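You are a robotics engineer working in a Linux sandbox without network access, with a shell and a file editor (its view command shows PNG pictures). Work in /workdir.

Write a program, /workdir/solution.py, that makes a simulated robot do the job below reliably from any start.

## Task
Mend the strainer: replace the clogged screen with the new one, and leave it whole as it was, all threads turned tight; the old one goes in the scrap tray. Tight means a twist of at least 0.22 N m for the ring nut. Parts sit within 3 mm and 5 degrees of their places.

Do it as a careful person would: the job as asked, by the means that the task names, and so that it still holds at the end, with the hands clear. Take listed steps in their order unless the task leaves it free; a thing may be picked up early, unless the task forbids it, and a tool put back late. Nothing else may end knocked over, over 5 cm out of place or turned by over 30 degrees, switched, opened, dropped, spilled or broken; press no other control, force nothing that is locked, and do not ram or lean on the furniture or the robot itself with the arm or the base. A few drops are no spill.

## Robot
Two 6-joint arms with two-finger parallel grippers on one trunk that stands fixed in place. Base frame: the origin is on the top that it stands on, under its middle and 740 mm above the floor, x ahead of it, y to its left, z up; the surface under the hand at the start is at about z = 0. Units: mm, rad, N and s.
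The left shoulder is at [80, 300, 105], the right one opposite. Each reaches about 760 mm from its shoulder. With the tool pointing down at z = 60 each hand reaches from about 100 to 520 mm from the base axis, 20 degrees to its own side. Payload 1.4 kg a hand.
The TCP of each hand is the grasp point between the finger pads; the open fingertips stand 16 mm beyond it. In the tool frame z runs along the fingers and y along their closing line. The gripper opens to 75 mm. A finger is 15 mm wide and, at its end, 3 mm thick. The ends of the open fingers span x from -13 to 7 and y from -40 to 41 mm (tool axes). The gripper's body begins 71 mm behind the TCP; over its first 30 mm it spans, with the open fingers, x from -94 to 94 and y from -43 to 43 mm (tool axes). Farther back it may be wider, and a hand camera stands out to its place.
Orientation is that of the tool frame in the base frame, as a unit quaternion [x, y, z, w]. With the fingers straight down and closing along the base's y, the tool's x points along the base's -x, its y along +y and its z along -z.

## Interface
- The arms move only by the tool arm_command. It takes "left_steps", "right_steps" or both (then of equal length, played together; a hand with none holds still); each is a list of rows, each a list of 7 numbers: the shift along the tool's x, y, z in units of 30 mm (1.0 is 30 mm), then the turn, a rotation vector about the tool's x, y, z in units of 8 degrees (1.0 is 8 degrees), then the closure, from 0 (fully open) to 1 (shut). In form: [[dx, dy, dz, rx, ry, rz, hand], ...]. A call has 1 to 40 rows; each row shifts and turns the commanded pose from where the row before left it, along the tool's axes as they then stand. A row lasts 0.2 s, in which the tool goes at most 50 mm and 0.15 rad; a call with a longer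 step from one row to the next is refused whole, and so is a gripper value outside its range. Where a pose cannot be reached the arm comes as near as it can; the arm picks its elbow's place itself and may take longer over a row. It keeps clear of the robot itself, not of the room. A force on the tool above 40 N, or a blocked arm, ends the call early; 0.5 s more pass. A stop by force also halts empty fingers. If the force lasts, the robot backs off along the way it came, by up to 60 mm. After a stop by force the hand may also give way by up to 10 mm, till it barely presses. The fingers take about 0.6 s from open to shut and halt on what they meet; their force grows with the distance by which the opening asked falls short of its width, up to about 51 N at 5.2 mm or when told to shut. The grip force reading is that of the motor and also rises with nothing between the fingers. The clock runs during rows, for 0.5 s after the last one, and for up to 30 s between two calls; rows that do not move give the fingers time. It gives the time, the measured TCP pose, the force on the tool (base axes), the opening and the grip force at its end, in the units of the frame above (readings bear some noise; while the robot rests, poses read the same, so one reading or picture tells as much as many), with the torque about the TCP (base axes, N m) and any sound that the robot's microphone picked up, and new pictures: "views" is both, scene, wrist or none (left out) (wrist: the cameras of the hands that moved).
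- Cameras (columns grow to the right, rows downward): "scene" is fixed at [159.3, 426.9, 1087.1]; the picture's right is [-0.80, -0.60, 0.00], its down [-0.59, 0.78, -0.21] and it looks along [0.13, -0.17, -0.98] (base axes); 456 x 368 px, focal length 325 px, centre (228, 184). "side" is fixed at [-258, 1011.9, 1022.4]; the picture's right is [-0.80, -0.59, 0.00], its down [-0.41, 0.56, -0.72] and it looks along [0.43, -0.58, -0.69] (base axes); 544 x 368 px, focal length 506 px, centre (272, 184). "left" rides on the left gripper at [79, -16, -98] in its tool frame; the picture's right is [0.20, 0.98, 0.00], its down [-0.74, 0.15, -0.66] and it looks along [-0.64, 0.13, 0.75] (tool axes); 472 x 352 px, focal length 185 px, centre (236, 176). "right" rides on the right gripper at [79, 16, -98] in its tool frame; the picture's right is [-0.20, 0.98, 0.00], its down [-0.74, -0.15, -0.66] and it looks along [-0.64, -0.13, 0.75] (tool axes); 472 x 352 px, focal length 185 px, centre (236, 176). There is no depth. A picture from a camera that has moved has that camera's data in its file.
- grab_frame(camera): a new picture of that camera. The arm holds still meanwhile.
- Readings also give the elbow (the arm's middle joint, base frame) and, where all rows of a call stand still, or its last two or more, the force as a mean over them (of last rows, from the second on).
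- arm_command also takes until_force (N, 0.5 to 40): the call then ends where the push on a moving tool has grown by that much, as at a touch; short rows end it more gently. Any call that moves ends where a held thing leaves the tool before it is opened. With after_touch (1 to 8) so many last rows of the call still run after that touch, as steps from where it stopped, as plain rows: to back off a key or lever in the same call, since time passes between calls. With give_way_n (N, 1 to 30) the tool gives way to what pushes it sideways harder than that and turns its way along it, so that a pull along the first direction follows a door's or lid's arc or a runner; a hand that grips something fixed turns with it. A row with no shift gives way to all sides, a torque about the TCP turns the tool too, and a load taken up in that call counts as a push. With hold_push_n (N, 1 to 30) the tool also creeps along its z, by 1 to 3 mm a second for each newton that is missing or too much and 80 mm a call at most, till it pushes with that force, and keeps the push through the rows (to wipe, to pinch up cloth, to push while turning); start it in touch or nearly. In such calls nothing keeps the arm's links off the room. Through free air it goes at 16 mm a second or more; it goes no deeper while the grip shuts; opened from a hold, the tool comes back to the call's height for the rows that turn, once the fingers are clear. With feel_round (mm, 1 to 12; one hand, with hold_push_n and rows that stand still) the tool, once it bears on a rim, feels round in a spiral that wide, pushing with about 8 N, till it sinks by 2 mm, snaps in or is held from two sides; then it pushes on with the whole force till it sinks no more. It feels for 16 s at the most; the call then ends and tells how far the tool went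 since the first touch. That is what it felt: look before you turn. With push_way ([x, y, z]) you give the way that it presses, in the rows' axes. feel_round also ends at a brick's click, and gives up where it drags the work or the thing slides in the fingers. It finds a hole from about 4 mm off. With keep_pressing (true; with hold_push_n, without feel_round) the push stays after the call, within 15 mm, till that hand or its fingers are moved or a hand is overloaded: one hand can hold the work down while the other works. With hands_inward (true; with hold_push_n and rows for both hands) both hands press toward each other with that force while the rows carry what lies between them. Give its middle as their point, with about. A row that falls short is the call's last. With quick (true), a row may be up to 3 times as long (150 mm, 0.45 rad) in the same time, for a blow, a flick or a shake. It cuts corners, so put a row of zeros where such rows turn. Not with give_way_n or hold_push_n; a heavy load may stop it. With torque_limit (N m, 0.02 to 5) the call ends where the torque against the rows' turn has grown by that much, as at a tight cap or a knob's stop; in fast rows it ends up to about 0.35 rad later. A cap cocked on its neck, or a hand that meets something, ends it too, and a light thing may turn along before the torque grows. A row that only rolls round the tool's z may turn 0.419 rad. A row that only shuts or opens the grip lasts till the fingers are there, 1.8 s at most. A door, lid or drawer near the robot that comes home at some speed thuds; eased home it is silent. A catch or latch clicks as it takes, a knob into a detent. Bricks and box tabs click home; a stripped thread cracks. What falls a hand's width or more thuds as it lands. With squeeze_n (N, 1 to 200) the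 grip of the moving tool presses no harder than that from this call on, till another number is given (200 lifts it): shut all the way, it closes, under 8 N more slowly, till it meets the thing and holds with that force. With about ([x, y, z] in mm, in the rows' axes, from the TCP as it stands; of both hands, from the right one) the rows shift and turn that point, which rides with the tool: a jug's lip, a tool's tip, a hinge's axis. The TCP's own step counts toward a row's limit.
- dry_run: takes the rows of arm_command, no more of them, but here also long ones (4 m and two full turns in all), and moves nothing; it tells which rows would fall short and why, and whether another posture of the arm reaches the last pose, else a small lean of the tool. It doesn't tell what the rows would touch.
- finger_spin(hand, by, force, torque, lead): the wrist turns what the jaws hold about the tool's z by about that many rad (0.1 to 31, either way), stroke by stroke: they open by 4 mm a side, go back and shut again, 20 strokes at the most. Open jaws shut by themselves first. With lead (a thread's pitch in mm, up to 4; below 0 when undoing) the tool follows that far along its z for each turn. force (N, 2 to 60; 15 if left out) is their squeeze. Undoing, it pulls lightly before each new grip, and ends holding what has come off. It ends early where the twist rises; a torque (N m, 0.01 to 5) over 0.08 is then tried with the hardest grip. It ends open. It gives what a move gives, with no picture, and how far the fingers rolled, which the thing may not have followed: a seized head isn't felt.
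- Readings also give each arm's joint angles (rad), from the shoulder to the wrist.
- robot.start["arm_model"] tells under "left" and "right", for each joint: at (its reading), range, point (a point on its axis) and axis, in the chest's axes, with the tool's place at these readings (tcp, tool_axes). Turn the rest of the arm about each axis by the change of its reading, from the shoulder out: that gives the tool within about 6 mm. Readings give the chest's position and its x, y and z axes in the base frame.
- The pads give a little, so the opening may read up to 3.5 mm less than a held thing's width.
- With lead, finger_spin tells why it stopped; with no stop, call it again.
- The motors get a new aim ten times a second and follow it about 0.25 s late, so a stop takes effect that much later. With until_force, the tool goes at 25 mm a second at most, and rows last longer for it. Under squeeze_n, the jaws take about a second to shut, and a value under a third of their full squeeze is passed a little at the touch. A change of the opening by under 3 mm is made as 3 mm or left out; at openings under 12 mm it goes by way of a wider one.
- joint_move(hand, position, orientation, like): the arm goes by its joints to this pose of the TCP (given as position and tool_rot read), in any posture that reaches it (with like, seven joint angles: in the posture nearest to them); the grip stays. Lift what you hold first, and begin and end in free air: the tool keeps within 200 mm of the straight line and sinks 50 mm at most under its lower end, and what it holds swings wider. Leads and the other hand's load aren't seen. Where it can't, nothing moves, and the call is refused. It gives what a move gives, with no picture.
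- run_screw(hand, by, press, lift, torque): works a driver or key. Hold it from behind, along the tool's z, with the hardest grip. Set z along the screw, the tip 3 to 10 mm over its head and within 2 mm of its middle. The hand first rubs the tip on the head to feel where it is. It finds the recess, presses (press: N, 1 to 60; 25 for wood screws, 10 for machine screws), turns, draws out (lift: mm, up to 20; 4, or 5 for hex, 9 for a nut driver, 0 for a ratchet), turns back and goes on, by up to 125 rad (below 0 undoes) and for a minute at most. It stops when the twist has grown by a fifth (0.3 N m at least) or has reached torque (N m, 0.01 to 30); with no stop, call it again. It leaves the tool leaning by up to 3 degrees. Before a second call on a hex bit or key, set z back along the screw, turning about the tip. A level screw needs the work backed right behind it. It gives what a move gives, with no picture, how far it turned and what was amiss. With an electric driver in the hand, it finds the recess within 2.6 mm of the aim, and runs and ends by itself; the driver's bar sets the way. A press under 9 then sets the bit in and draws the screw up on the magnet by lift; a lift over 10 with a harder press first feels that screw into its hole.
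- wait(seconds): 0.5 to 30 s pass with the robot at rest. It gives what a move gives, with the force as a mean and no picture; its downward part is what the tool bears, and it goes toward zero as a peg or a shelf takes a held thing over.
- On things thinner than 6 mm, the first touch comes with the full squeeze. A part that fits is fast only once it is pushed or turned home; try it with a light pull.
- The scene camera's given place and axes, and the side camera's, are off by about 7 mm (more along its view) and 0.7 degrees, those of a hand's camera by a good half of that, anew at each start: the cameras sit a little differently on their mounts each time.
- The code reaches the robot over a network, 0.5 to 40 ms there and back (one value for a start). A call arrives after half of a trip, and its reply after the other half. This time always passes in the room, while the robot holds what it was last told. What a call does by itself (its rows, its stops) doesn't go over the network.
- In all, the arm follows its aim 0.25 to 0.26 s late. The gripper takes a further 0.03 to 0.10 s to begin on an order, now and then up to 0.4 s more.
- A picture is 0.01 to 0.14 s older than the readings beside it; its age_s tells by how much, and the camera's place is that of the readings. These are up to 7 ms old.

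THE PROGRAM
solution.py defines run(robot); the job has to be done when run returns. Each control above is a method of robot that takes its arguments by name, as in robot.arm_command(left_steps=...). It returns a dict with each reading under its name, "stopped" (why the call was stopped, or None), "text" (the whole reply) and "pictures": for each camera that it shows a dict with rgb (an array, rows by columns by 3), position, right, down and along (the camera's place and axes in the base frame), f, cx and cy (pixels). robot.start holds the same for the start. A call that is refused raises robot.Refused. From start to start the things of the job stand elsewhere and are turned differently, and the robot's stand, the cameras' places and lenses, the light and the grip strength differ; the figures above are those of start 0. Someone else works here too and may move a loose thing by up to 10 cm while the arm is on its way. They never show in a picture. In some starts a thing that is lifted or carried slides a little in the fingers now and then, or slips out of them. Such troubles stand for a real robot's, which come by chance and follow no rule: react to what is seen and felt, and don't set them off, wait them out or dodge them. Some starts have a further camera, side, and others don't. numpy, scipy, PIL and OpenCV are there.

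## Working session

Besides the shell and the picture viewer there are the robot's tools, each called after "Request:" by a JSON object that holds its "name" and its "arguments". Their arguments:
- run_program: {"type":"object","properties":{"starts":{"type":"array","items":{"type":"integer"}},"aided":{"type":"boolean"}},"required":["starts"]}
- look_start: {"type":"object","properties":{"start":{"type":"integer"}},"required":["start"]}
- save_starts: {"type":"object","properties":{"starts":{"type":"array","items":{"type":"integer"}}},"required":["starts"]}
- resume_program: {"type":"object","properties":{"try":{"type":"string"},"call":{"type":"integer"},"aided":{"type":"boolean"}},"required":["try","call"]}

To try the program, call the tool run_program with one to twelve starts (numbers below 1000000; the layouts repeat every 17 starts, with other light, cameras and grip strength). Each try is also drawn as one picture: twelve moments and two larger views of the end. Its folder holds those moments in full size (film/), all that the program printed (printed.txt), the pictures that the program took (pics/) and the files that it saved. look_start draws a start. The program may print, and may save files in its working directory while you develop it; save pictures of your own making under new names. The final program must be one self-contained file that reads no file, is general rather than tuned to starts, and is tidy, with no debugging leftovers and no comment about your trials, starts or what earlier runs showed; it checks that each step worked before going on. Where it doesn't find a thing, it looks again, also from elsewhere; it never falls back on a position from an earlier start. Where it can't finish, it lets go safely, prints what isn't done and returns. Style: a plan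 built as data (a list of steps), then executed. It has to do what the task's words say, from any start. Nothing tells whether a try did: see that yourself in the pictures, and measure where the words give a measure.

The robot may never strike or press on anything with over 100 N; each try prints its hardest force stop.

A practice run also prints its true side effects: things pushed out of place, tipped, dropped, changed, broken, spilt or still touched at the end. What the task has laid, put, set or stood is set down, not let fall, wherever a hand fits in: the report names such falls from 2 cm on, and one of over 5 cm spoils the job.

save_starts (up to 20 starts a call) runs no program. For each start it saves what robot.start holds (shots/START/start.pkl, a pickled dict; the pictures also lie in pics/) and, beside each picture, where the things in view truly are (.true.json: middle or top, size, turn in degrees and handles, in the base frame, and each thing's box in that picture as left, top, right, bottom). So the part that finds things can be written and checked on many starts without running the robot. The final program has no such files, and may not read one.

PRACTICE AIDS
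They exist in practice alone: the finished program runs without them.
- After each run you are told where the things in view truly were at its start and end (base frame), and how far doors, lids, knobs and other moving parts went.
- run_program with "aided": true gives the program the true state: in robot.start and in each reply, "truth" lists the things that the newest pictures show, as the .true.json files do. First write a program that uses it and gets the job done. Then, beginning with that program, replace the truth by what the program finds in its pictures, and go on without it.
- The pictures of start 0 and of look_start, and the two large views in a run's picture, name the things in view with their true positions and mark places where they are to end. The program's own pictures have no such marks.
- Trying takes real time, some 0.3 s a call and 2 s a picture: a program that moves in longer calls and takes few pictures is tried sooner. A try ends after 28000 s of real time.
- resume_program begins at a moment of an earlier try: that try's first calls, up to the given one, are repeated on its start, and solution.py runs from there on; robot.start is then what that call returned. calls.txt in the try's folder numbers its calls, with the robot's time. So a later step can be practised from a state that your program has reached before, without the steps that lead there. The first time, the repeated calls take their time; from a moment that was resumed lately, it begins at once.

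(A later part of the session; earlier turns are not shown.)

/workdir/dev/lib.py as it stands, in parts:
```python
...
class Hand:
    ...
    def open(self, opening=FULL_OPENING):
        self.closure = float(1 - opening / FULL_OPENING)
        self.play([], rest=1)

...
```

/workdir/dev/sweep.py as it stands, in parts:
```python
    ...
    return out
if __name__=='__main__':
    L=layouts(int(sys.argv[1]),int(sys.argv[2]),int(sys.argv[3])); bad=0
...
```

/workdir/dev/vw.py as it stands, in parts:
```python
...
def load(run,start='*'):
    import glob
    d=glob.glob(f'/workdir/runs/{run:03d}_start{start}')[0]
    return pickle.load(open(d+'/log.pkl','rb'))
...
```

```bash
cd /workdir/dev; cat calib.py find.py
```

```text
# ---------------------------------------------------------------- calibration

class Calibration:
    """Where the tool truly is for given readings, learnt from views of the strainer."""

    # joint zeros, joint gains, sag under gravity (degrees); base turn and shift; camera turn and shift
    SPREAD = np.r_[[3.0] * 6, 1.5, 0.5, 0.5, 1.0, 0.5, 0.3, 0.5, 0.5, 0.5, 0.8, 0.8, 1.5, 15, 15, 6, [0.5] * 3, [0.5] * 3]
    SCATTER = np.diag(np.r_[[0.6] * 3, [0.4] * 3] ** 2)

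    def __init__(self, chain, mount_R, mount_t):
        self.chain, self.mount_R, self.mount_t = chain, mount_R, mount_t
        self.x = np.zeros(len(self.SPREAD))
        self.covariance = np.eye(len(self.x))
        self.views = []
        self.local = None

    def modelled(self, x, q, p, R):
        x = x * self.SPREAD
        tcp, tool, points, _ = self.chain.forward(q)
        reach = np.linalg.norm((points - self.chain.base)[..., :2], axis=-1)
        sag = (np.linalg.norm((tcp - self.chain.base)[..., :2], axis=-1)[..., None] - reach) / 100
        slip = x[:6] + x[6:12] * (q - self.chain.at) + sag * np.r_[0, x[12:15], 0, 0]
        true_tcp, true_tool, _, _ = self.chain.forward(q + np.radians(slip))
        base = turn(np.radians(x[15:18]))
        p = (p + true_tcp - tcp - self.chain.base) @ base.T + self.chain.base + x[18:21]
        return p, base @ true_tool @ np.swapaxes(tool, -1, -2) @ R

    def mount(self, x=None):
        x = (self.x if x is None else x) * self.SPREAD
        return turn(np.radians(x[21:24])) @ self.mount_R, self.mount_t + x[24:27]

    def camera(self, x, q, p, R):
        p, R = self.modelled(x, q, p, R)
        mount_R, mount_t = self.mount(x)
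        return R @ mount_R, p + R @ mount_t

    def true_pose(self, q, p, R):
        p, R = self.modelled(self.x, q, p, R)
        if self.local is not None:
            near, shift, twist = self.local
            share = np.exp(-np.sum((q - near) ** 2) / 0.6 ** 2)
            p, R = p + share * shift, turn(share * twist) @ R
        return p, R

    def doubt(self, q, p, R):
        """Covariance of the nudge that the camera may need in this posture."""
        R0, t0 = self.camera(self.x, q, p, R)
        moved = [self.camera(self.x + 0.01 * e, q, p, R) for e in np.eye(len(self.x))]
        J = np.array([np.r_[200 * turn_between(Ri, R0), ti - t0] / 0.01 for Ri, ti in moved]).T
        return J @ self.covariance @ J.T + 4 * self.SCATTER

    def learn(self, q, p, R, camera_R, camera_t, information):
        # the tool's own scatter is about its TCP, not about the camera
        lever = np.eye(6)
        lever[3:, :3] = np.cross(R @ self.mount_t, np.eye(3)) / 200
        scatter = lever @ self.SCATTER @ lever.T
        noise = np.linalg.inv(information + 1e-4 * np.eye(6)) + scatter
        self.views.append((q, p, R, camera_R, camera_t, np.linalg.inv(np.linalg.cholesky(noise))))
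        qs, ps, Rs, seen_R, seen_t, whiten = (np.array(v) for v in zip(*self.views))

        def misses(x):
            Rc, tc = self.camera(x, qs, ps, Rs)
            return np.c_[200 * turn_between(seen_R, Rc), seen_t - tc]

        for _ in range(3):
            w = 1 / np.sqrt(1 + (apply(whiten, misses(self.x)) ** 2).sum(1) / 25)
            w = np.maximum(w, 0.5) if len(self.views) < 4 else w
            total = lambda x: np.r_[(w[:, None] * apply(whiten, misses(x))).ravel(), x]
            r = total(self.x)
            J = np.array([(total(self.x + 0.001 * e) - r) / 0.001 for e in np.eye(len(self.x))]).T
            self.covariance = np.linalg.inv(J.T @ J)
            self.x = self.x - self.covariance @ J.T @ r
        left = np.linalg.solve(lever, scatter @ np.linalg.solve(noise, misses(self.x)[-1]))
        self.local = q, left[3:], left[:3] / 200


# ---------------------------------------------------------------- finding things by their colours

def blobs(mask, least, most=1e9):
    """Centres of the connected patches within these sizes, largest first."""
    _, _, stats, centres = cv2.connectedComponentsWithStats(mask.astype(np.uint8))
    sizes = stats[:, cv2.CC_STAT_AREA]
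    return [centres[k] + 0.5 for k in np.argsort(-sizes) if k and least <= sizes[k] <= most]


def opened(mask, size):
    return cv2.morphologyEx(mask.astype(np.uint8), cv2.MORPH_OPEN, np.ones((size, size), np.uint8)) > 0


def closed(mask, size):
    disc = cv2.getStructuringElement(cv2.MORPH_ELLIPSE, (int(size) | 1,) * 2)
    return cv2.morphologyEx(mask.astype(np.uint8), cv2.MORPH_CLOSE, disc) > 0


class Colours:
    """What each pixel of a view shows, judged against the wood of the table top."""

    def __init__(self, view):
        c = cv2.GaussianBlur(view.rgb, (0, 0), 0.8)
        warm, red, bright = warmth(c), redness(c), c.sum(-1)
        sallow = c[..., 1] - c[..., 2] > 0.17 * bright
        wood = (warm > 0.1) & (red < 0.17) & (bright > 100) & ~sallow
        wood = wood if wood.any() else ~wood
        wood &= warm > 0.75 * np.percentile(warm[wood], 70)
        warm0, red0, bright0 = (np.median(v[wood]) for v in (warm, red, bright))
        self.red = (red > red0 + 0.1) & (c[..., 1] - c[..., 2] < 0.12 * bright)
        self.blue = (warm < warm0 - 0.3) & (bright > 0.15 * bright0)
        self.bluish = warm < warm0 - 0.15
        self.yellow = (warm > warm0 + 0.075) & sallow & (bright > 0.45 * bright0)
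        self.table = (np.abs(warm - warm0) < 0.07) & (np.abs(red - red0) < 0.04) & (bright > 0.4 * bright0)
        self.pale = (warm < warm0 - 0.08) & (bright > 0.65 * bright0) & ~self.blue & ~self.red
        self.dark = (bright < 0.55 * bright0) & ~self.table & ~self.red & ~self.blue & ~self.yellow
        self.olive = (bright < 0.75 * bright0) & (warm > warm0 - 0.08) & (red < red0 - 0.012)


def flatten(view, mask, centre, yaw, half, step):
    """A mask as it falls on the level plane through centre: the grid's points and their values."""
    s = np.arange(-(half // step), half // step + 1) * step
    X = centre + np.stack([*np.meshgrid(s, s, indexing="ij"), np.zeros((len(s), len(s)))], -1) @ turn(UP * yaw).T
    return X, np.nan_to_num(sample(mask.astype(np.float32), view.project(X)))


def box_mean(values, half, step):
    size = 2 * np.round(np.array(half) / step).astype(int) + 1
    return cv2.blur(values, (int(size[1]), int(size[0])), borderType=cv2.BORDER_CONSTANT)


def border_mean(values, half, width, step):
    """Mean over a border of this width round a box."""
    share = half.prod() / (half + width).prod()
    return (box_mean(values, half + width, step) - share * box_mean(values, half, step)) / (1 - share)


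def find_strainer(view):
    """A red nut between two dark pipes, on a pale plate on the bare top: (score, centre, yaw)."""
    colours, best = Colours(view), (0.0, None, None)
    area = (view.f / view.t[2]) ** 2
    for uv in blobs(colours.red, 250 * area, 6000 * area):
        guess = view.at_height(uv, NUT_TOP - 6) * [1, 1, 0] + UP * PLATE[2]
        for yaw in np.radians(np.arange(-180, 0, 2)):
            X, plate = flatten(view, colours.pale - 2.0 * colours.table, guess, yaw, 126, 3)
            _, table = flatten(view, colours.table, guess, yaw, 126, 3)
            _, dark = flatten(view, colours.dark, guess + UP * (PIPE_Z - PLATE[2]), yaw, 126, 3)
            around = border_mean(table, PLATE[:2], 15, 3)
            pipes = (81 * box_mean(dark, (81, 9), 3) - 36 * box_mean(dark, (36, 9), 3)) / 45
            score = (box_mean(plate, PLATE[:2], 3) + around + pipes) * (np.linalg.norm(X - guess, axis=-1) < 24)
            k = np.unravel_index(score.argmax(), score.shape)
            if score[k] > best[0]:
                best = (float(score[k]), X[k] * [1, 1, 0], yaw)
    return best


def find_tray(view, near=None):
    """The yellow tray, which may be partly hidden: (score, centre, yaw)."""
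    colours, best = Colours(view), (0.0, None, None)
    yellow = opened(colours.yellow, 3)
    patches = blobs(yellow, 60)
    if not patches:
        return best
    guess = view.at_height(patches[0], TRAY[2] / 2) if near is None else near
    rows, columns = np.nonzero(yellow)
    close = np.linalg.norm((view.at_height(np.c_[columns, rows], TRAY[2] / 2) - guess)[:, :2], axis=1) < 220
    if not close.any():
        return best
    hull = cv2.fillConvexPoly(np.zeros(yellow.shape, np.uint8), cv2.convexHull(np.c_[columns, rows][close].astype(np.int32)), 1) > 0
    evidence = np.where(hull, 1.0, -1.0 * colours.table)
    for yaw in np.radians(np.arange(-180, 0, 5)):
        levels = [flatten(view, evidence, guess * [1, 1, 0] + UP * z, yaw, 220, 4) for z in (4, TRAY[2])]
        score = box_mean((levels[0][1] + levels[1][1]) / 2, TRAY[:2], 4)
        k = np.unravel_index(score.argmax(), score.shape)
        if score[k] > best[0]:
            best = (float(score[k]), levels[0][0][k] * [1, 1, 0], yaw)
    return best


def tray_floor(view, centre, yaw):
    """Brightness over the tray's floor, as a share of its middle value."""
    _, values = flatten(view, view.rgb[..., 0], centre + UP * TRAY[2] / 2, yaw, 84, 2)
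    values = box_mean(values, (8, 8), 2)[6:-6, 18:-18]
    return values / (np.median(values) + 1)


def find_standing(view, part, near, play=1):
    """An upright part on the top near a point: (share of its outline that agrees, foot, axis).

    play widens the fit for a part that stands cocked, as on the edge of the plate.
    """
    best, length = (0.0, None, None), part.profiles[-1][-1][1]
    patches = blobs(opened(getattr(Colours(view), part.colour), 3), 60)
    for guess in [near] + [view.at_height(uv, length - 6) * LEVEL for uv in patches]:
        if np.linalg.norm(guess - near) < 130:
            prior = lambda foot, axis: np.r_[(foot - guess * LEVEL) / [30, 30, 1.5 * play], (axis - UP) / (0.01 * play)]
            foot, axis, (count, share) = fit_part(view, part.colour, part.profiles, guess, UP, prior, (12, 7, 4, 2))
            if share > best[0] and count > 30 and abs(foot[2]) < 11 + play and axis[2] > 0.985 - 0.005 * play:
                best = (share, foot + axis * LEVEL * part.grip / 2, UP)
    return best


def find_lying(view, part, near):
    """The same for a screen on its side, starting from a box of its size laid over its colour."""
    mask = opened(getattr(Colours(view), part.colour), 2)
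    half, best = np.array([part.length, part.width]) / 2 + 2, (0.0, near, UP)
    for yaw in np.radians(np.arange(0, 180, 5)):
        X, values = flatten(view, mask, near * LEVEL + UP * part.width / 2, yaw, 130, 2)
        score = (box_mean(values, half, 2) - 1.5 * border_mean(values, half, 14, 2)) * (np.linalg.norm(X - near, axis=-1) < 80)
        k = np.unravel_index(score.argmax(), score.shape)
        if score[k] > best[0]:
            best = (score[k], X[k], turn(UP * yaw)[:, 0])
    score, middle, along = best
    prior = lambda foot, axis: np.r_[(foot + axis * part.length / 2 - middle) / [10, 10, 3], (axis - along) / 0.1]
    foot, axis, (_, share) = fit_part(view, part.colour, part.profiles, middle - along * part.length / 2, along, prior)
    return share + score / 2 if score > 0.08 else 0.0, foot, axis
```

Request:
{"name": "run_program", "arguments": {"starts": [93,94,95,96,97,98,99,100,101,102,103,104]}}

```text
start 93: the program ran to its end; ended at 412 s after 254 calls; force stops 0; side effects: none; picture: runs/048_start93/film.png
truly, at the start (base frame, mm): screen middle [375.0, 291.0, 39.0], turned -64.0 degrees; strainer bowl middle [354.0, 71.0, 93.0], turned -135.0 degrees; ring nut middle [354.0, 71.0, 62.0], turned -135.0 degrees; clogged screen middle [354.0, 71.0, 83.0], turned -135.0 degrees; scrap tray top [163.0, -120.0, 4.0], turned -135.0 degrees; scrap tray middle [163.0, -120.0, 20.0], turned -135.0 degrees; leaflet middle [507.0, -137.0, 133.0], turned -148.0 degrees
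truly, at the end (base frame, mm): screen middle [353.0, 72.0, 83.0], turned -103.0 degrees; strainer bowl middle [354.0, 71.0, 93.0], turned -136.0 degrees; ring nut middle [354.0, 71.0, 62.0], turned -126.0 degrees; clogged screen middle [157.0, -94.0, 43.0], turned -174.0 degrees; scrap tray top [163.0, -120.0, 4.0], turned -135.0 degrees; scrap tray middle [163.0, -120.0, 20.0], turned -135.0 degrees
The strainer is mended.

start 94: the program ran to its end; ended at 420 s after 246 calls; force stops 0; side effects: none; picture: runs/048_start94/film.png
truly, at the start (base frame, mm): screen middle [101.0, 146.0, 39.0], turned -59.0 degrees; strainer bowl middle [300.0, 100.0, 93.0], turned -90.0 degrees; ring nut middle [300.0, 100.0, 62.0], turned -90.0 degrees; clogged screen middle [300.0, 100.0, 83.0], turned -90.0 degrees; scrap tray top [300.0, -170.0, 4.0], turned -90.0 degrees; scrap tray middle [300.0, -170.0, 20.0], turned -90.0 degrees; leaflet middle [526.0, 62.0, 133.0], turned -91.0 degrees
truly, at the end (base frame, mm): screen middle [299.0, 100.0, 83.0], turned 2.0 degrees; strainer bowl middle [300.0, 100.0, 93.0], turned -90.0 degrees; ring nut middle [300.0, 100.0, 62.0], turned -80.0 degrees; clogged screen middle [283.0, -129.0, 43.0], turned -111.0 degrees; scrap tray top [300.0, -170.0, 4.0], turned -90.0 degrees
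The strainer is mended.

start 95: the program ran to its end; ended at 415 s after 250 calls; force stops 0; side effects: none; picture: runs/048_start95/film.png
truly, at the start (base frame, mm): screen middle [225.0, 97.0, 39.0], turned 178.0 degrees; strainer bowl middle [350.0, 150.0, 93.0], turned -90.0 degrees; ring nut middle [350.0, 150.0, 62.0], turned -90.0 degrees; clogged screen middle [350.0, 150.0, 83.0], turned -90.0 degrees; scrap tray top [350.0, -120.0, 4.0], turned -90.0 degrees; leaflet middle [535.0, 266.0, 133.0], turned -78.0 degrees; scrap tray middle [350.0, -120.0, 20.0], turned -90.0 degrees
truly, at the end (base frame, mm): screen middle [350.0, 150.0, 83.0], turned -158.0 degrees; strainer bowl middle [349.0, 150.0, 93.0], turned -89.0 degrees; ring nut middle [350.0, 150.0, 62.0], turned -82.0 degrees; clogged screen middle [335.0, -73.0, 43.0], turned -116.0 degrees; scrap tray top [350.0, -120.0, 4.0], turned -90.0 degrees
The strainer is mended.

start 96: the program ran to its end; ended at 410 s after 244 calls; force stops 0; side effects: none; picture: runs/048_start96/film.png
truly, at the start (base frame, mm): screen middle [178.0, 168.0, 39.0], turned 115.0 degrees; strainer bowl middle [350.0, 50.0, 93.0], turned -90.0 degrees; ring nut middle [350.0, 50.0, 62.0], turned -90.0 degrees; clogged screen middle [350.0, 50.0, 83.0], turned -90.0 degrees; scrap tray top [350.0, -220.0, 4.0], turned -90.0 degrees; scrap tray middle [350.0, -220.0, 20.0], turned -90.0 degrees; leaflet middle [568.0, -38.0, 133.0], turned -102.0 degrees
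truly, at the end (base frame, mm): screen middle [350.0, 50.0, 83.0], turned 121.0 degrees; strainer bowl middle [350.0, 50.0, 93.0], turned -90.0 degrees; ring nut middle [350.0, 50.0, 62.0], turned -65.0 degrees; clogged screen middle [340.0, -179.0, 43.0], turned -108.0 degrees; scrap tray top [350.0, -220.0, 4.0], turned -90.0 degrees; scrap tray middle [350.0, -220.0, 20.0], turned -90.0 degrees
The strainer is mended.

start 97: the program ran to its end; ended at 375 s after 275 calls; force stops 0; side effects: none; picture: runs/048_start97/film.png
truly, at the start (base frame, mm): screen middle [235.0, 153.0, 39.0], turned -179.0 degrees; strainer bowl middle [350.0, 50.0, 93.0], turned -90.0 degrees; ring nut middle [350.0, 50.0, 62.0], turned -90.0 degrees; clogged screen middle [350.0, 50.0, 83.0], turned -90.0 degrees; scrap tray top [350.0, -220.0, 4.0], turned -90.0 degrees; scrap tray middle [350.0, -220.0, 20.0], turned -90.0 degrees; leaflet middle [567.0, 59.0, 133.0], turned -90.0 degrees
truly, at the end (base frame, mm): screen middle [429.0, 142.0, 14.0], turned -153.0 degrees; strainer bowl middle [213.0, 35.0, 35.0], turned -106.0 degrees; ring nut middle [213.0, 34.0, 10.0], turned -63.0 degrees; clogged screen middle [341.0, -174.0, 43.0], turned -108.0 degrees; scrap tray top [350.0, -220.0, 4.0], turned -90.0 degrees
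see that the new screen is under the bowl: the new screen doesn't show through the bowl
fit the new screen: the new screen isn't seen in the strainer
fit the new screen: the new screen lies where it can't be gripped
fit the new screen: the new screen lies where it can't be gripped
fit the new screen: the new screen lies where it can't be gripped
fit the new screen: the new screen lies where it can't be gripped
Not done: fit the new screen; see that the new screen is under the bowl; turn the ring nut tight

start 98: the program ran to its end; ended at 408 s after 247 calls; force stops 0; side effects: none; picture: runs/048_start98/film.png
truly, at the start (base frame, mm): screen middle [216.0, 383.0, 39.0], turned -86.0 degrees; strainer bowl middle [200.0, 200.0, 93.0], turned -90.0 degrees; ring nut middle [200.0, 200.0, 62.0], turned -90.0 degrees; clogged screen middle [200.0, 200.0, 83.0], turned -90.0 degrees; scrap tray top [200.0, -70.0, 4.0], turned -90.0 degrees; leaflet middle [450.0, 302.0, 133.0], turned -95.0 degrees; scrap tray middle [200.0, -70.0, 20.0], turned -90.0 degrees
truly, at the end (base frame, mm): screen middle [201.0, 200.0, 83.0], turned -150.0 degrees; strainer bowl middle [200.0, 200.0, 93.0], turned -90.0 degrees; ring nut middle [200.0, 200.0, 62.0], turned -78.0 degrees; clogged screen middle [204.0, -67.0, 43.0], turned -124.0 degrees; scrap tray top [200.0, -70.0, 4.0], turned -90.0 degrees
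The strainer is mended.

start 99: the program ran to its end; ended at 399 s after 247 calls; force stops 0; side effects: none; picture: runs/048_start99/film.png
truly, at the start (base frame, mm): screen middle [281.0, 480.0, 39.0], turned -62.0 degrees; strainer bowl middle [300.0, 350.0, 93.0], turned -90.0 degrees; ring nut middle [300.0, 350.0, 62.0], turned -90.0 degrees; clogged screen middle [300.0, 350.0, 83.0], turned -90.0 degrees; scrap tray top [300.0, 80.0, 4.0], turned -90.0 degrees; leaflet middle [565.0, 243.0, 133.0], turned -99.0 degrees; scrap tray middle [300.0, 80.0, 20.0], turned -90.0 degrees
truly, at the end (base frame, mm): screen middle [300.0, 350.0, 83.0], turned -111.0 degrees; strainer bowl middle [300.0, 350.0, 93.0], turned -91.0 degrees; ring nut middle [300.0, 350.0, 62.0], turned -77.0 degrees; clogged screen middle [301.0, 81.0, 43.0], turned -144.0 degrees; scrap tray top [300.0, 80.0, 4.0], turned -90.0 degrees
The strainer is mended.

start 100: the program ran to its end; ended at 394 s after 236 calls; force stops 0; side effects: none; picture: runs/048_start100/film.png
truly, at the start (base frame, mm): screen middle [151.0, 190.0, 39.0], turned 90.0 degrees; strainer bowl middle [300.0, 100.0, 93.0], turned -90.0 degrees; ring nut middle [300.0, 100.0, 62.0], turned -90.0 degrees; clogged screen middle [300.0, 100.0, 83.0], turned -90.0 degrees; scrap tray top [300.0, -170.0, 4.0], turned -90.0 degrees; scrap tray middle [300.0, -170.0, 20.0], turned -90.0 degrees; leaflet middle [542.0, 148.0, 133.0], turned -106.0 degrees
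truly, at the end (base frame, mm): screen middle [300.0, 100.0, 83.0], turned 76.0 degrees; strainer bowl middle [152.0, 181.0, 24.0], turned -128.0 degrees; ring nut middle [177.0, 163.0, 30.0], turned -138.0 degrees; clogged screen middle [286.0, -124.0, 43.0], turned -112.0 degrees; scrap tray top [300.0, -170.0, 4.0], turned -90.0 degrees
put the bowl and its nut back: the bowl slipped out of the fingers
set the bowl and its nut aside: the bowl isn't found where it can be taken
set the bowl and its nut aside: the bowl isn't found where it can be taken
set the bowl and its nut aside: the bowl isn't found where it can be taken
set the bowl and its nut aside: the bowl isn't found where it can be taken
set the bowl and its nut aside: the bowl isn't found where it can be taken
Not done: set the bowl and its nut aside; put the bowl and its nut back; see that the new screen is under the bowl; turn the ring nut tight

start 101: the program ran to its end; ended at 402 s after 244 calls; force stops 0; side effects: none; picture: runs/048_start101/film.png
truly, at the start (base frame, mm): screen middle [343.0, 569.0, 39.0], turned -174.0 degrees; strainer bowl middle [300.0, 350.0, 93.0], turned -90.0 degrees; ring nut middle [300.0, 350.0, 62.0], turned -90.0 degrees; clogged screen middle [300.0, 350.0, 83.0], turned -90.0 degrees; scrap tray top [300.0, 80.0, 4.0], turned -90.0 degrees; leaflet middle [507.0, 456.0, 133.0], turned -81.0 degrees; scrap tray middle [300.0, 80.0, 20.0], turned -90.0 degrees
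truly, at the end (base frame, mm): screen middle [301.0, 351.0, 83.0], turned 156.0 degrees; strainer bowl middle [300.0, 350.0, 93.0], turned -90.0 degrees; ring nut middle [300.0, 350.0, 62.0], turned -81.0 degrees; clogged screen middle [293.0, 82.0, 43.0], turned -147.0 degrees; scrap tray top [300.0, 80.0, 4.0], turned -90.0 degrees
The strainer is mended.

start 102: the program ran to its end; ended at 404 s after 245 calls; force stops 0; side effects: none; picture: runs/048_start102/film.png
truly, at the start (base frame, mm): screen middle [351.0, 609.0, 39.0], turned 78.0 degrees; strainer bowl middle [300.0, 350.0, 93.0], turned -90.0 degrees; ring nut middle [300.0, 350.0, 62.0], turned -90.0 degrees; clogged screen middle [300.0, 350.0, 83.0], turned -90.0 degrees; scrap tray top [300.0, 80.0, 4.0], turned -90.0 degrees; leaflet middle [524.0, 349.0, 133.0], turned -89.0 degrees; scrap tray middle [300.0, 80.0, 20.0], turned -90.0 degrees
truly, at the end (base frame, mm): screen middle [300.0, 350.0, 83.0], turned 41.0 degrees; strainer bowl middle [300.0, 350.0, 93.0], turned -90.0 degrees; ring nut middle [300.0, 350.0, 62.0], turned -79.0 degrees; clogged screen middle [301.0, 76.0, 43.0], turned -146.0 degrees; scrap tray top [300.0, 80.0, 4.0], turned -90.0 degrees
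The strainer is mended.

start 103: the program ran to its end; ended at 423 s after 257 calls; force stops 0; side effects: none; picture: runs/048_start103/film.png
truly, at the start (base frame, mm): screen middle [258.0, 465.0, 39.0], turned -41.0 degrees; strainer bowl middle [300.0, 350.0, 93.0], turned -90.0 degrees; ring nut middle [300.0, 350.0, 62.0], turned -90.0 degrees; clogged screen middle [300.0, 350.0, 83.0], turned -90.0 degrees; scrap tray top [300.0, 80.0, 4.0], turned -90.0 degrees; leaflet middle [572.0, 245.0, 133.0], turned -81.0 degrees; scrap tray middle [300.0, 80.0, 20.0], turned -90.0 degrees
truly, at the end (base frame, mm): screen middle [300.0, 350.0, 83.0], turned -129.0 degrees; strainer bowl middle [300.0, 350.0, 93.0], turned -91.0 degrees; ring nut middle [300.0, 350.0, 62.0], turned -83.0 degrees; clogged screen middle [299.0, 84.0, 43.0], turned -144.0 degrees; scrap tray top [300.0, 80.0, 4.0], turned -90.0 degrees
The strainer is mended.

start 104: the program ran to its end; ended at 406 s after 247 calls; force stops 0; side effects: none; picture: runs/048_start104/film.png
truly, at the start (base frame, mm): screen middle [285.0, 219.0, 39.0], turned -17.0 degrees; strainer bowl middle [250.0, 50.0, 93.0], turned -90.0 degrees; ring nut middle [250.0, 50.0, 62.0], turned -90.0 degrees; clogged screen middle [250.0, 50.0, 83.0], turned -90.0 degrees; scrap tray top [250.0, -220.0, 4.0], turned -90.0 degrees; scrap tray middle [250.0, -220.0, 20.0], turned -90.0 degrees; leaflet middle [554.0, 55.0, 133.0], turned -94.0 degrees
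truly, at the end (base frame, mm): screen middle [249.0, 50.0, 83.0], turned -52.0 degrees; strainer bowl middle [250.0, 50.0, 93.0], turned -106.0 degrees; ring nut middle [250.0, 50.0, 62.0], turned -81.0 degrees; clogged screen middle [230.0, -175.0, 43.0], turned -109.0 degrees; scrap tray top [250.0, -220.0, 4.0], turned -90.0 degrees; scrap tray middle [250.0, -220.0, 20.0], turned -90.0 degrees
The strainer is mended.
```

```bash
cd /workdir
ls runs/048_start97 runs/048_start97/pics | head -120; cat runs/048_start97/calls.txt | sed -n 135,215p | cut -c1-200
```

```text
runs/048_start97:
calls.txt
film
film.png
pics
printed.txt
solution.py

runs/048_start97/pics:
000_left.json
000_left.png
000_right.json
000_right.png
000_scene.json
000_scene.png
000_side.json
000_side.png
001_scene.json
001_scene.png
009_scene.json
009_scene.png
012_left.json
012_left.png
014_left.json
014_left.png
017_left.json
017_left.png
019_left.json
019_left.png
020_scene.json
020_scene.png
022_left.json
022_left.png
024_left.json
024_left.png
085_scene.json
085_scene.png
087_left.json
087_left.png
096_left.json
096_left.png
098_left.json
098_left.png
112_left.json
112_left.png
113_scene.json
113_scene.png
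115_left.json
115_left.png
123_scene.json
123_scene.png
124_left.json
124_left.png
143_scene.json
143_scene.png
144_scene.json
144_scene.png
147_left.json
147_left.png
149_left.json
149_left.png
152_left.json
152_left.png
158_left.json
158_left.png
160_left.json
160_left.png
167_left.json
167_left.png
183_left.json
183_left.png
184_scene.json
184_scene.png
186_left.json
186_left.png
188_left.json
188_left.png
191_left.json
191_left.png
195_left.json
195_left.png
198_left.json
198_left.png
221_left.json
221_left.png
234_left.json
234_left.png
251_left.json
251_left.png
265_left.json
265_left.png
266_left.json
266_left.png
267_scene.json
267_scene.png
269_left.json
269_left.png
275_left.json
275_left.png
277_left.json
277_left.png
290_left.json
290_left.png
292_left.json
292_left.png
294_left.json
294_left.png
297_scene.json
297_scene.png
299_left.json
299_left.png
300_scene.json
300_scene.png
303_scene.json
303_scene.png
306_scene.json
306_scene.png
309_scene.json
309_scene.png
135 225.7 s arm_command
136 226.6 s arm_command
137 227.6 s arm_command
138 227.6 s grab_frame
139 228.6 s arm_command
140 229.5 s arm_command
141 230.4 s arm_command
142 231.4 s arm_command
143 232.3 s arm_command
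144 233.2 s arm_command
145 234.1 s arm_command
146 235.1 s arm_command
147 236.2 s arm_command
148 237.3 s arm_command
149 238.5 s arm_command
150 240.2 s arm_command
151 241.8 s arm_command
152 241.8 s grab_frame
153 241.9 s grab_frame
154 244.5 s arm_command
155 244.5 s grab_frame
156 245.7 s arm_command
157 245.7 s grab_frame
158 246.9 s arm_command
159 247.6 s arm_command
160 247.7 s grab_frame
161 250.0 s arm_command
162 251.4 s arm_command
163 253.3 s arm_command
164 253.3 s grab_frame
165 255.4 s arm_command
166 255.4 s grab_frame
167 256.3 s arm_command
168 257.0 s arm_command
169 257.7 s arm_command
170 258.6 s arm_command
171 259.3 s arm_command
172 260.2 s arm_command
173 261.1 s arm_command
174 262.1 s arm_command
175 263.0 s arm_command
176 263.9 s arm_command
177 264.9 s arm_command
178 265.8 s arm_command
179 266.7 s arm_command
180 267.6 s arm_command
181 268.6 s arm_command
182 269.5 s arm_command
183 270.4 s arm_command
184 271.4 s arm_command
185 272.3 s arm_command
186 273.2 s arm_command
187 274.1 s arm_command
188 274.1 s grab_frame
189 274.9 s arm_command
190 275.7 s arm_command
191 276.4 s arm_command
192 277.1 s arm_command
193 278.1 s arm_command
194 279.0 s arm_command
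195 279.9 s arm_command
196 280.9 s arm_command
197 281.8 s arm_command
198 282.9 s arm_command
199 285.7 s arm_command
200 285.7 s grab_frame
201 286.5 s arm_command
202 287.4 s arm_command
203 288.4 s arm_command
204 289.3 s arm_command
205 290.2 s arm_command
206 291.2 s arm_command
207 292.1 s arm_command
208 293.0 s arm_command
209 293.9 s arm_command
210 294.9 s arm_command
211 295.8 s arm_command
212 296.7 s arm_command
213 297.6 s arm_command
214 298.6 s arm_command
215 299.5 s arm_command
```

View /workdir/runs/048_start97/film.png

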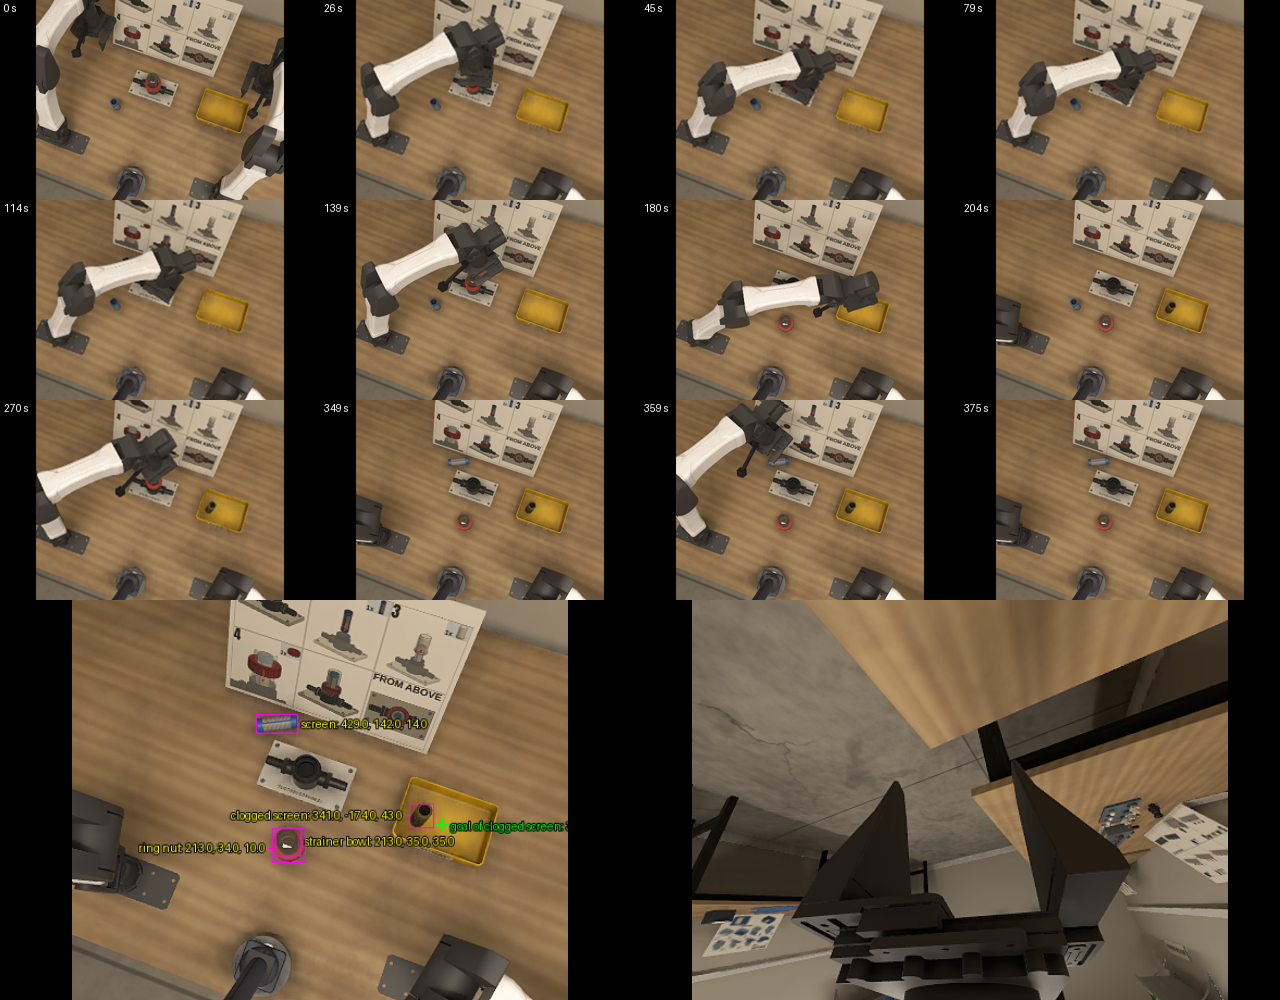

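View /workdir/runs/048_start100/film.png

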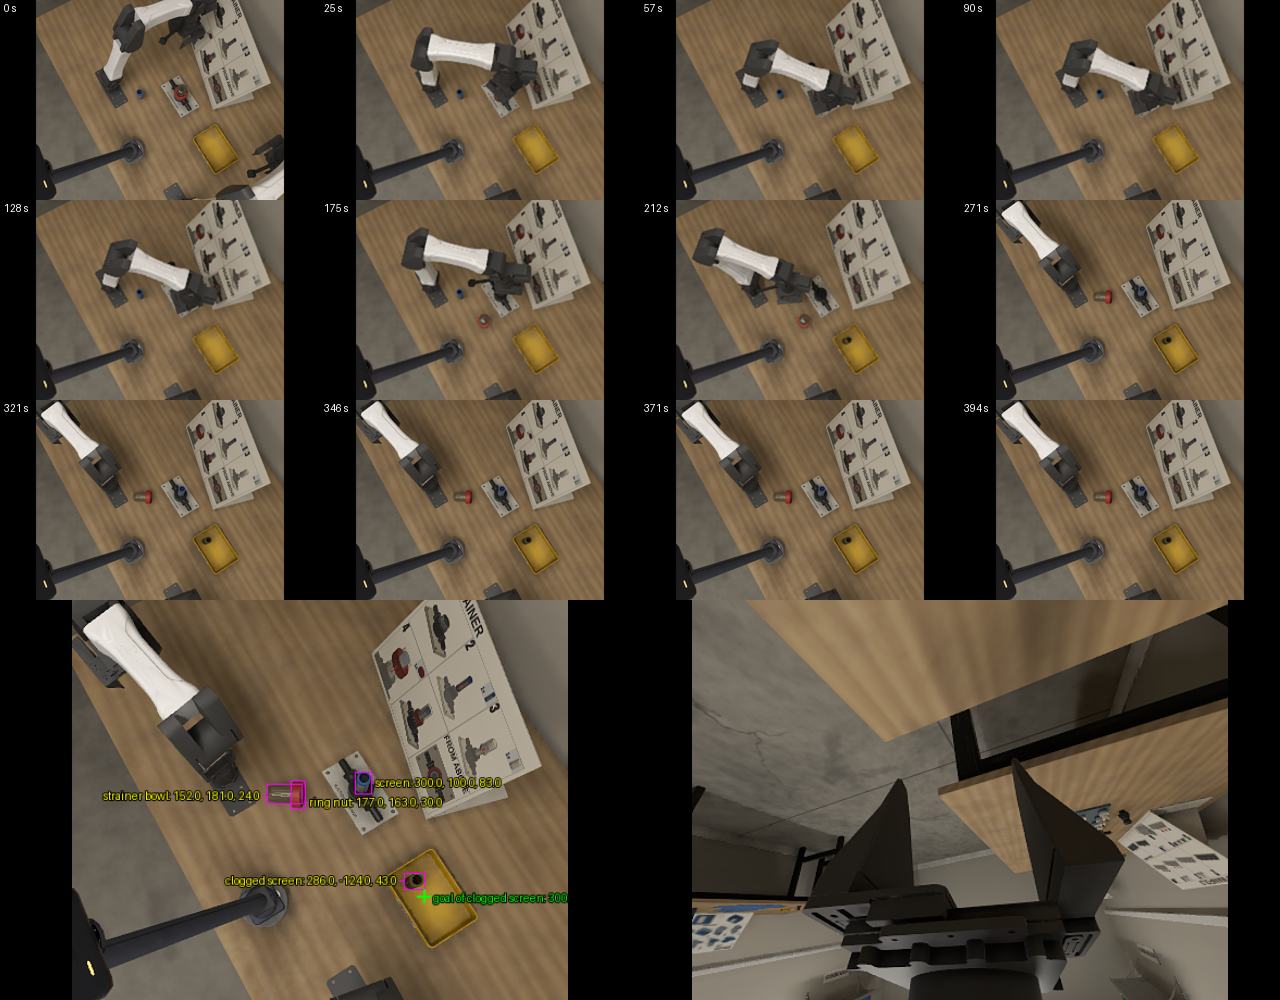

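```bash
cd /workdir/dev; cat sheet.py; python sheet.py ../runs/048_start97 3 1 183_left 191_left 195_left 198_left 221_left 234_left; ls ../runs/048_start100/pics | grep png | tr '\n' ' '; sed -n 150,185p ../runs/048_start100/calls.txt | tr '\n' ';'
```

```text
import sys
from PIL import Image, ImageDraw
run, cols, scale = sys.argv[1], int(sys.argv[2]), float(sys.argv[3]); fs=sys.argv[4:]
W,H=int(472*scale),int(352*scale)
out=Image.new('RGB',(W*cols,H*((len(fs)+cols-1)//cols)))
for k,f in enumerate(fs):
    im=Image.open('/workdir/runs/%s/pics/%s.png'%(run,f)).convert('RGB').resize((W,H),Image.LANCZOS); ImageDraw.Draw(im).text((4,4),f); out.paste(im,(k%cols*W,k//cols*H))
out.save('/tmp/a.png')
000_left.png 000_right.png 000_scene.png 000_side.png 001_scene.png 009_scene.png 012_left.png 014_left.png 017_left.png 019_left.png 020_scene.png 022_left.png 024_left.png 087_scene.png 089_left.png 096_left.png 098_left.png 110_left.png 111_scene.png 113_left.png 122_scene.png 123_left.png 140_scene.png 141_scene.png 144_left.png 146_left.png 149_left.png 155_left.png 157_left.png 166_left.png 182_left.png 183_scene.png 185_left.png 187_left.png 190_left.png 195_left.png 198_left.png 208_left.png 211_scene.png 213_left.png 215_scene.png 217_scene.png 219_left.png 221_left.png 223_scene.png 225_left.png 227_scene.png 229_scene.png 231_left.png 233_left.png 235_scene.png 237_left.png 239_scene.png 241_scene.png 243_left.png 245_left.png 247_scene.png 249_left.png 251_scene.png 253_scene.png 255_left.png 257_left.png 259_scene.png 261_left.png 263_scene.png 265_scene.png 267_left.png 150 239.7 s arm_command;151 241.2 s arm_command;152 241.2 s grab_frame;153 241.4 s grab_frame;154 243.9 s arm_command;155 243.9 s grab_frame;156 245.1 s arm_command;157 245.1 s grab_frame;158 246.3 s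 arm_command;159 247.0 s arm_command;160 247.1 s grab_frame;161 247.8 s arm_command;162 250.3 s arm_command;163 251.7 s arm_command;164 253.6 s arm_command;165 253.6 s grab_frame;166 255.7 s arm_command;167 255.7 s grab_frame;168 256.5 s arm_command;169 257.4 s arm_command;170 258.1 s arm_command;171 258.9 s arm_command;172 259.6 s arm_command;173 261.2 s arm_command;174 262.3 s arm_command;175 263.4 s arm_command;176 265.4 s arm_command;177 265.4 s grab_frame;178 271.2 s arm_command;179 271.3 s grab_frame;180 277.9 s arm_command;181 277.9 s grab_frame;182 280.0 s arm_command;183 280.0 s grab_frame;184 283.6 s arm_command;185 283.6 s grab_frame;
```

View /tmp/a.png

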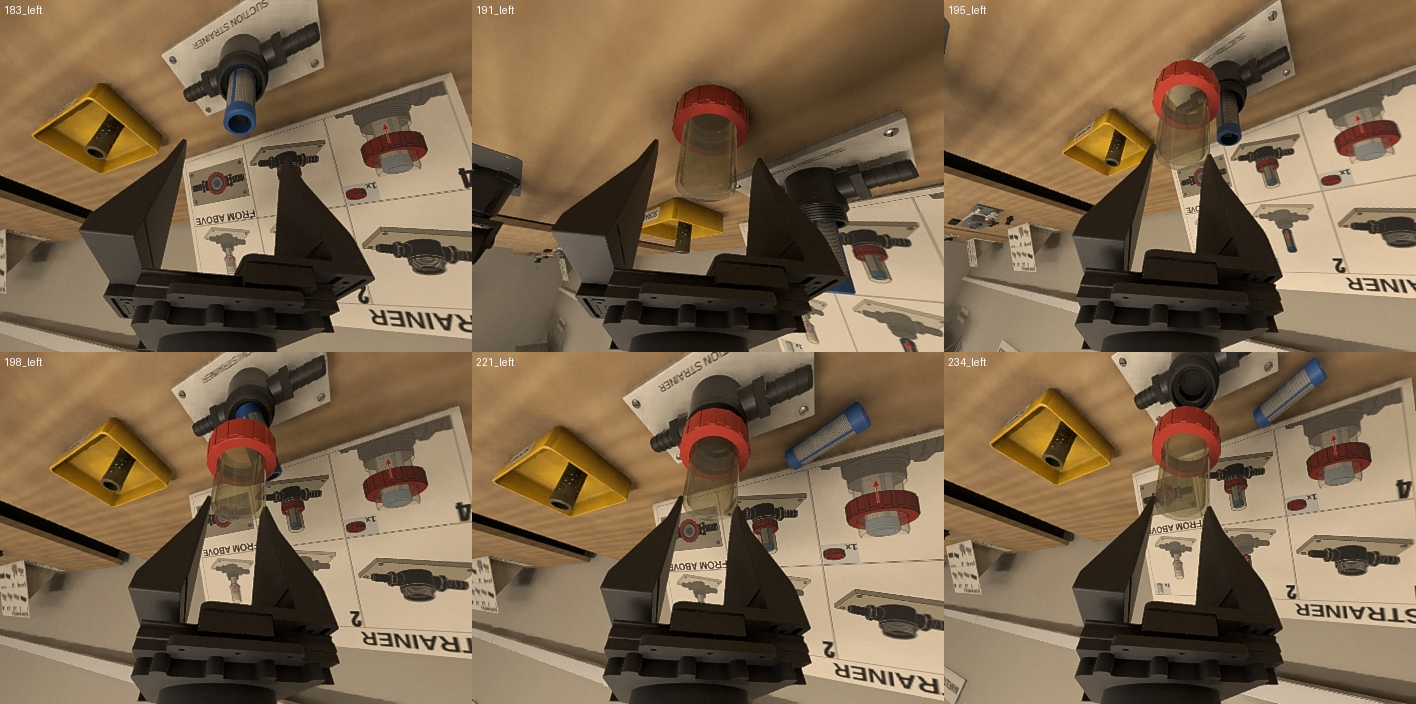

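```bash
cd /workdir/dev; cat ../runs/048_start97/pics/195_left.json; ls; cat replay.py | head -40; ls ../runs/048_start97/pics/*.json | head -3; head -c 1500 ../runs/048_start97/pics/000_left.json
```

```text
{"position": [194.3, 107.4, 265.4], "right": [0.5575, 0.8269, -0.0732], "down": [0.453, -0.2292, 0.8615], "along": [0.6956, -0.5136, -0.5024], "f": 184.8, "cx": 236.0, "cy": 176.0, "age_s": 0.035}__pycache__
ana.py
arm.py
base.py
build.sh
c4.pkl
calib.py
core.py
core_old.py
debug.py
e1.py
e2.py
e3.py
e4.py
e5.py
e6.py
e7.py
e8.py
find.py
fing.py
fing2.py
fit0.pkl
fit0.py
fit1.py
fit2.pkl
fit2.py
fit3.py
hand.py
head.py
job.py
job_v6.txt
kin.py
lib.py
parts.py
probe.py
replay.py
sheet.py
siA.pkl
spA.pkl
spots21.pkl
sweep.py
sweep2.py
sweep3.py
t_46.py
t_cal.py
t_collect.py
t_collect2.py
t_collect3.py
t_collect4.py
t_disc.py
t_disc2.py
t_disc3.py
t_disc4.py
t_in.py
t_in2.py
t_lag.py
t_lb.py
t_lb2.py
t_lie.py
t_lie2.py
t_lie3.py
t_ly.py
t_mv.py
t_mv2.py
t_nl.py
t_off.py
t_old.py
t_old2.py
t_re.py
t_reach.py
t_seat.py
t_seat2.py
t_sl.py
t_sp.py
t_sp2.py
t_sp3.py
t_sp4.py
t_top.py
t_tray.py
t_v.py
t_yaw.py
vw.py
x1.py
x10.py
x11.py
x12.py
x13.py
x14.py
x15.py
x16.py
x1fit.py
x2.py
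x3.py
x4.py
x5.py
x6.py
x7.py
x8.py
x9.py
import sys,os,pickle,glob
class Stop(Exception): pass
class Replay:
    def __init__(s,run,n=None,start='*',real=None):
        s.start,s.L=pickle.load(open(glob.glob(f'/workdir/runs/{run:03d}_start{start}')[0]+'/log.pkl','rb'))
        s.i=0; s.n=len(s.L) if n is None else n; s.real=real
        s.Refused=real.Refused if real else Stop
    def __getattr__(s,name):
        def call(**k):
            if s.i>=s.n:
                if s.real is None: raise Stop()
                return getattr(s.real,name)(**k)
            s.i+=1
            return s.L[s.i-1][3]
        return call
../runs/048_start97/pics/000_left.json
../runs/048_start97/pics/000_right.json
../runs/048_start97/pics/000_scene.json
{"position": [319.7, 281.5, 215.9], "right": [-0.2024, 0.9793, 0.0002], "down": [0.748, 0.1544, 0.6455], "along": [0.6321, 0.1307, -0.7637], "f": 184.8, "cx": 236.0, "cy": 176.0, "age_s": 0.029}
```

```bash
cd /workdir/dev; python sheet.py 048_start100 3 1 190_left 195_left 198_left 208_left 211_scene 219_left
```

```text
(no output)
```

View /tmp/a.png

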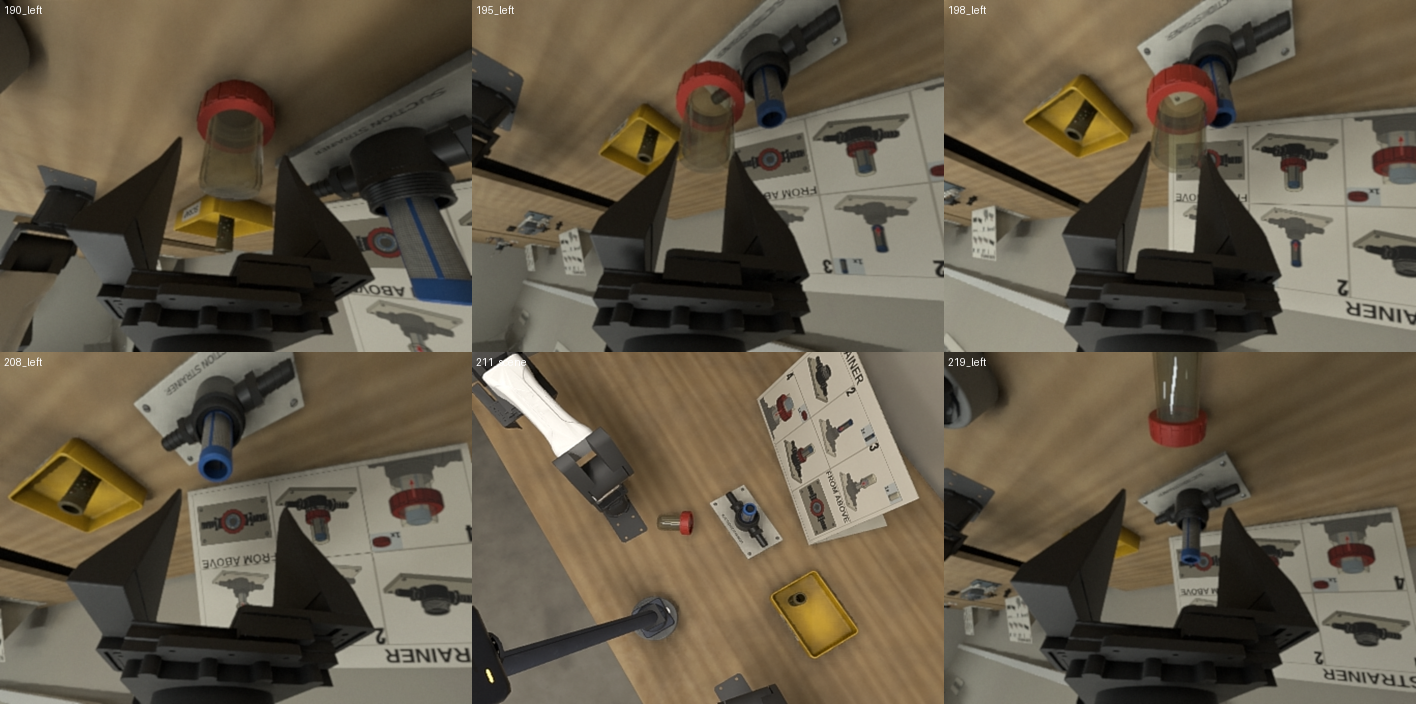

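```bash
cd /workdir/dev; cat > t_hold.py <<'E'
import sys, json, glob, os, numpy as np
from PIL import Image
from lib import *
def pic(d, n):
    p = json.load(open(f"{d}/pics/{n}.json")); p["rgb"] = np.array(Image.open(f"{d}/pics/{n}.png").convert("RGB")); return p
def seq(d):
    names = sorted(os.path.basename(f)[:-4] for f in glob.glob(d + "/pics/*.png"))
    return [n for n in names if not n.startswith("000")]
if __name__ == "__main__":
    for s in range(93, 105):
        print(s, " ".join(n.replace("_left", "").replace("_scene", "S") for n in seq(f"/workdir/runs/048_start{s}"))[60:260])
E
python t_hold.py
```

```text
93 110S 112 121S 122 139S 140S 143 145 148 155 157 168 185 186S 188 190 193 197 200 218 234 235 237 239 290
94 113S 115 124S 125 142S 143S 146 148 151 155 157 164 179 180S 182 184 187 191 194 213 228 229 231 233 283
95 110S 112 121S 122 140S 141S 144 146 149 155 157 165 180 181S 183 185 189 195 197 216 231 232 234 236 287
96 109S 111 120S 121 139S 140S 143 145 147 154 156 163 178 179S 181 183 186 190 193 213 227 228 230 232 281
97 113S 115 123S 124 143S 144S 147 149 152 158 160 167 183 184S 186 188 191 195 198 221 234 251 265 266 267S 269 275 277 290 292 294 297S 299 300S 303S 306S 309S
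98 108S 110 119S 120 137S 138S 141 143 146 151 153 159 174 175S 177 179 184 189 191 210 226 227 229 231 283
99 110S 112 120S 121 139S 140S 143 145 148 153 155 161 178 179S 181 183 188 193 195 213 228 229 231 233 284
100 111S 113 122S 123 140S 141S 144 146 149 155 157 166 182 183S 185 187 190 195 198 208 211S 213 215S 217S 219 221 223S 225 227S 229S 231 233 235S 237 239S 241S 243 245 247S 249 251S 253S 255 257 259S 26
101 110S 112 119S 120 136S 137S 140 142 145 150 152 161 176 177S 179 181 184 190 192 210 225 226 228 230 280
102 107S 109 118S 119 136S 137S 140 142 145 150 152 162 176 177S 179 181 183 187 190 211 225 226 228 230 282
103 7 099 112 113S 115 124S 125 142S 144S 146S 147S 150 152 155 160 162 168 184 185S 187 189 192 196 199 220 234 235 237 239 290
104 107S 109 120S 121 138S 139S 142 144 146 151 153 162 177 178S 180 182 184 188 190 209 223 224 227 229 283
```

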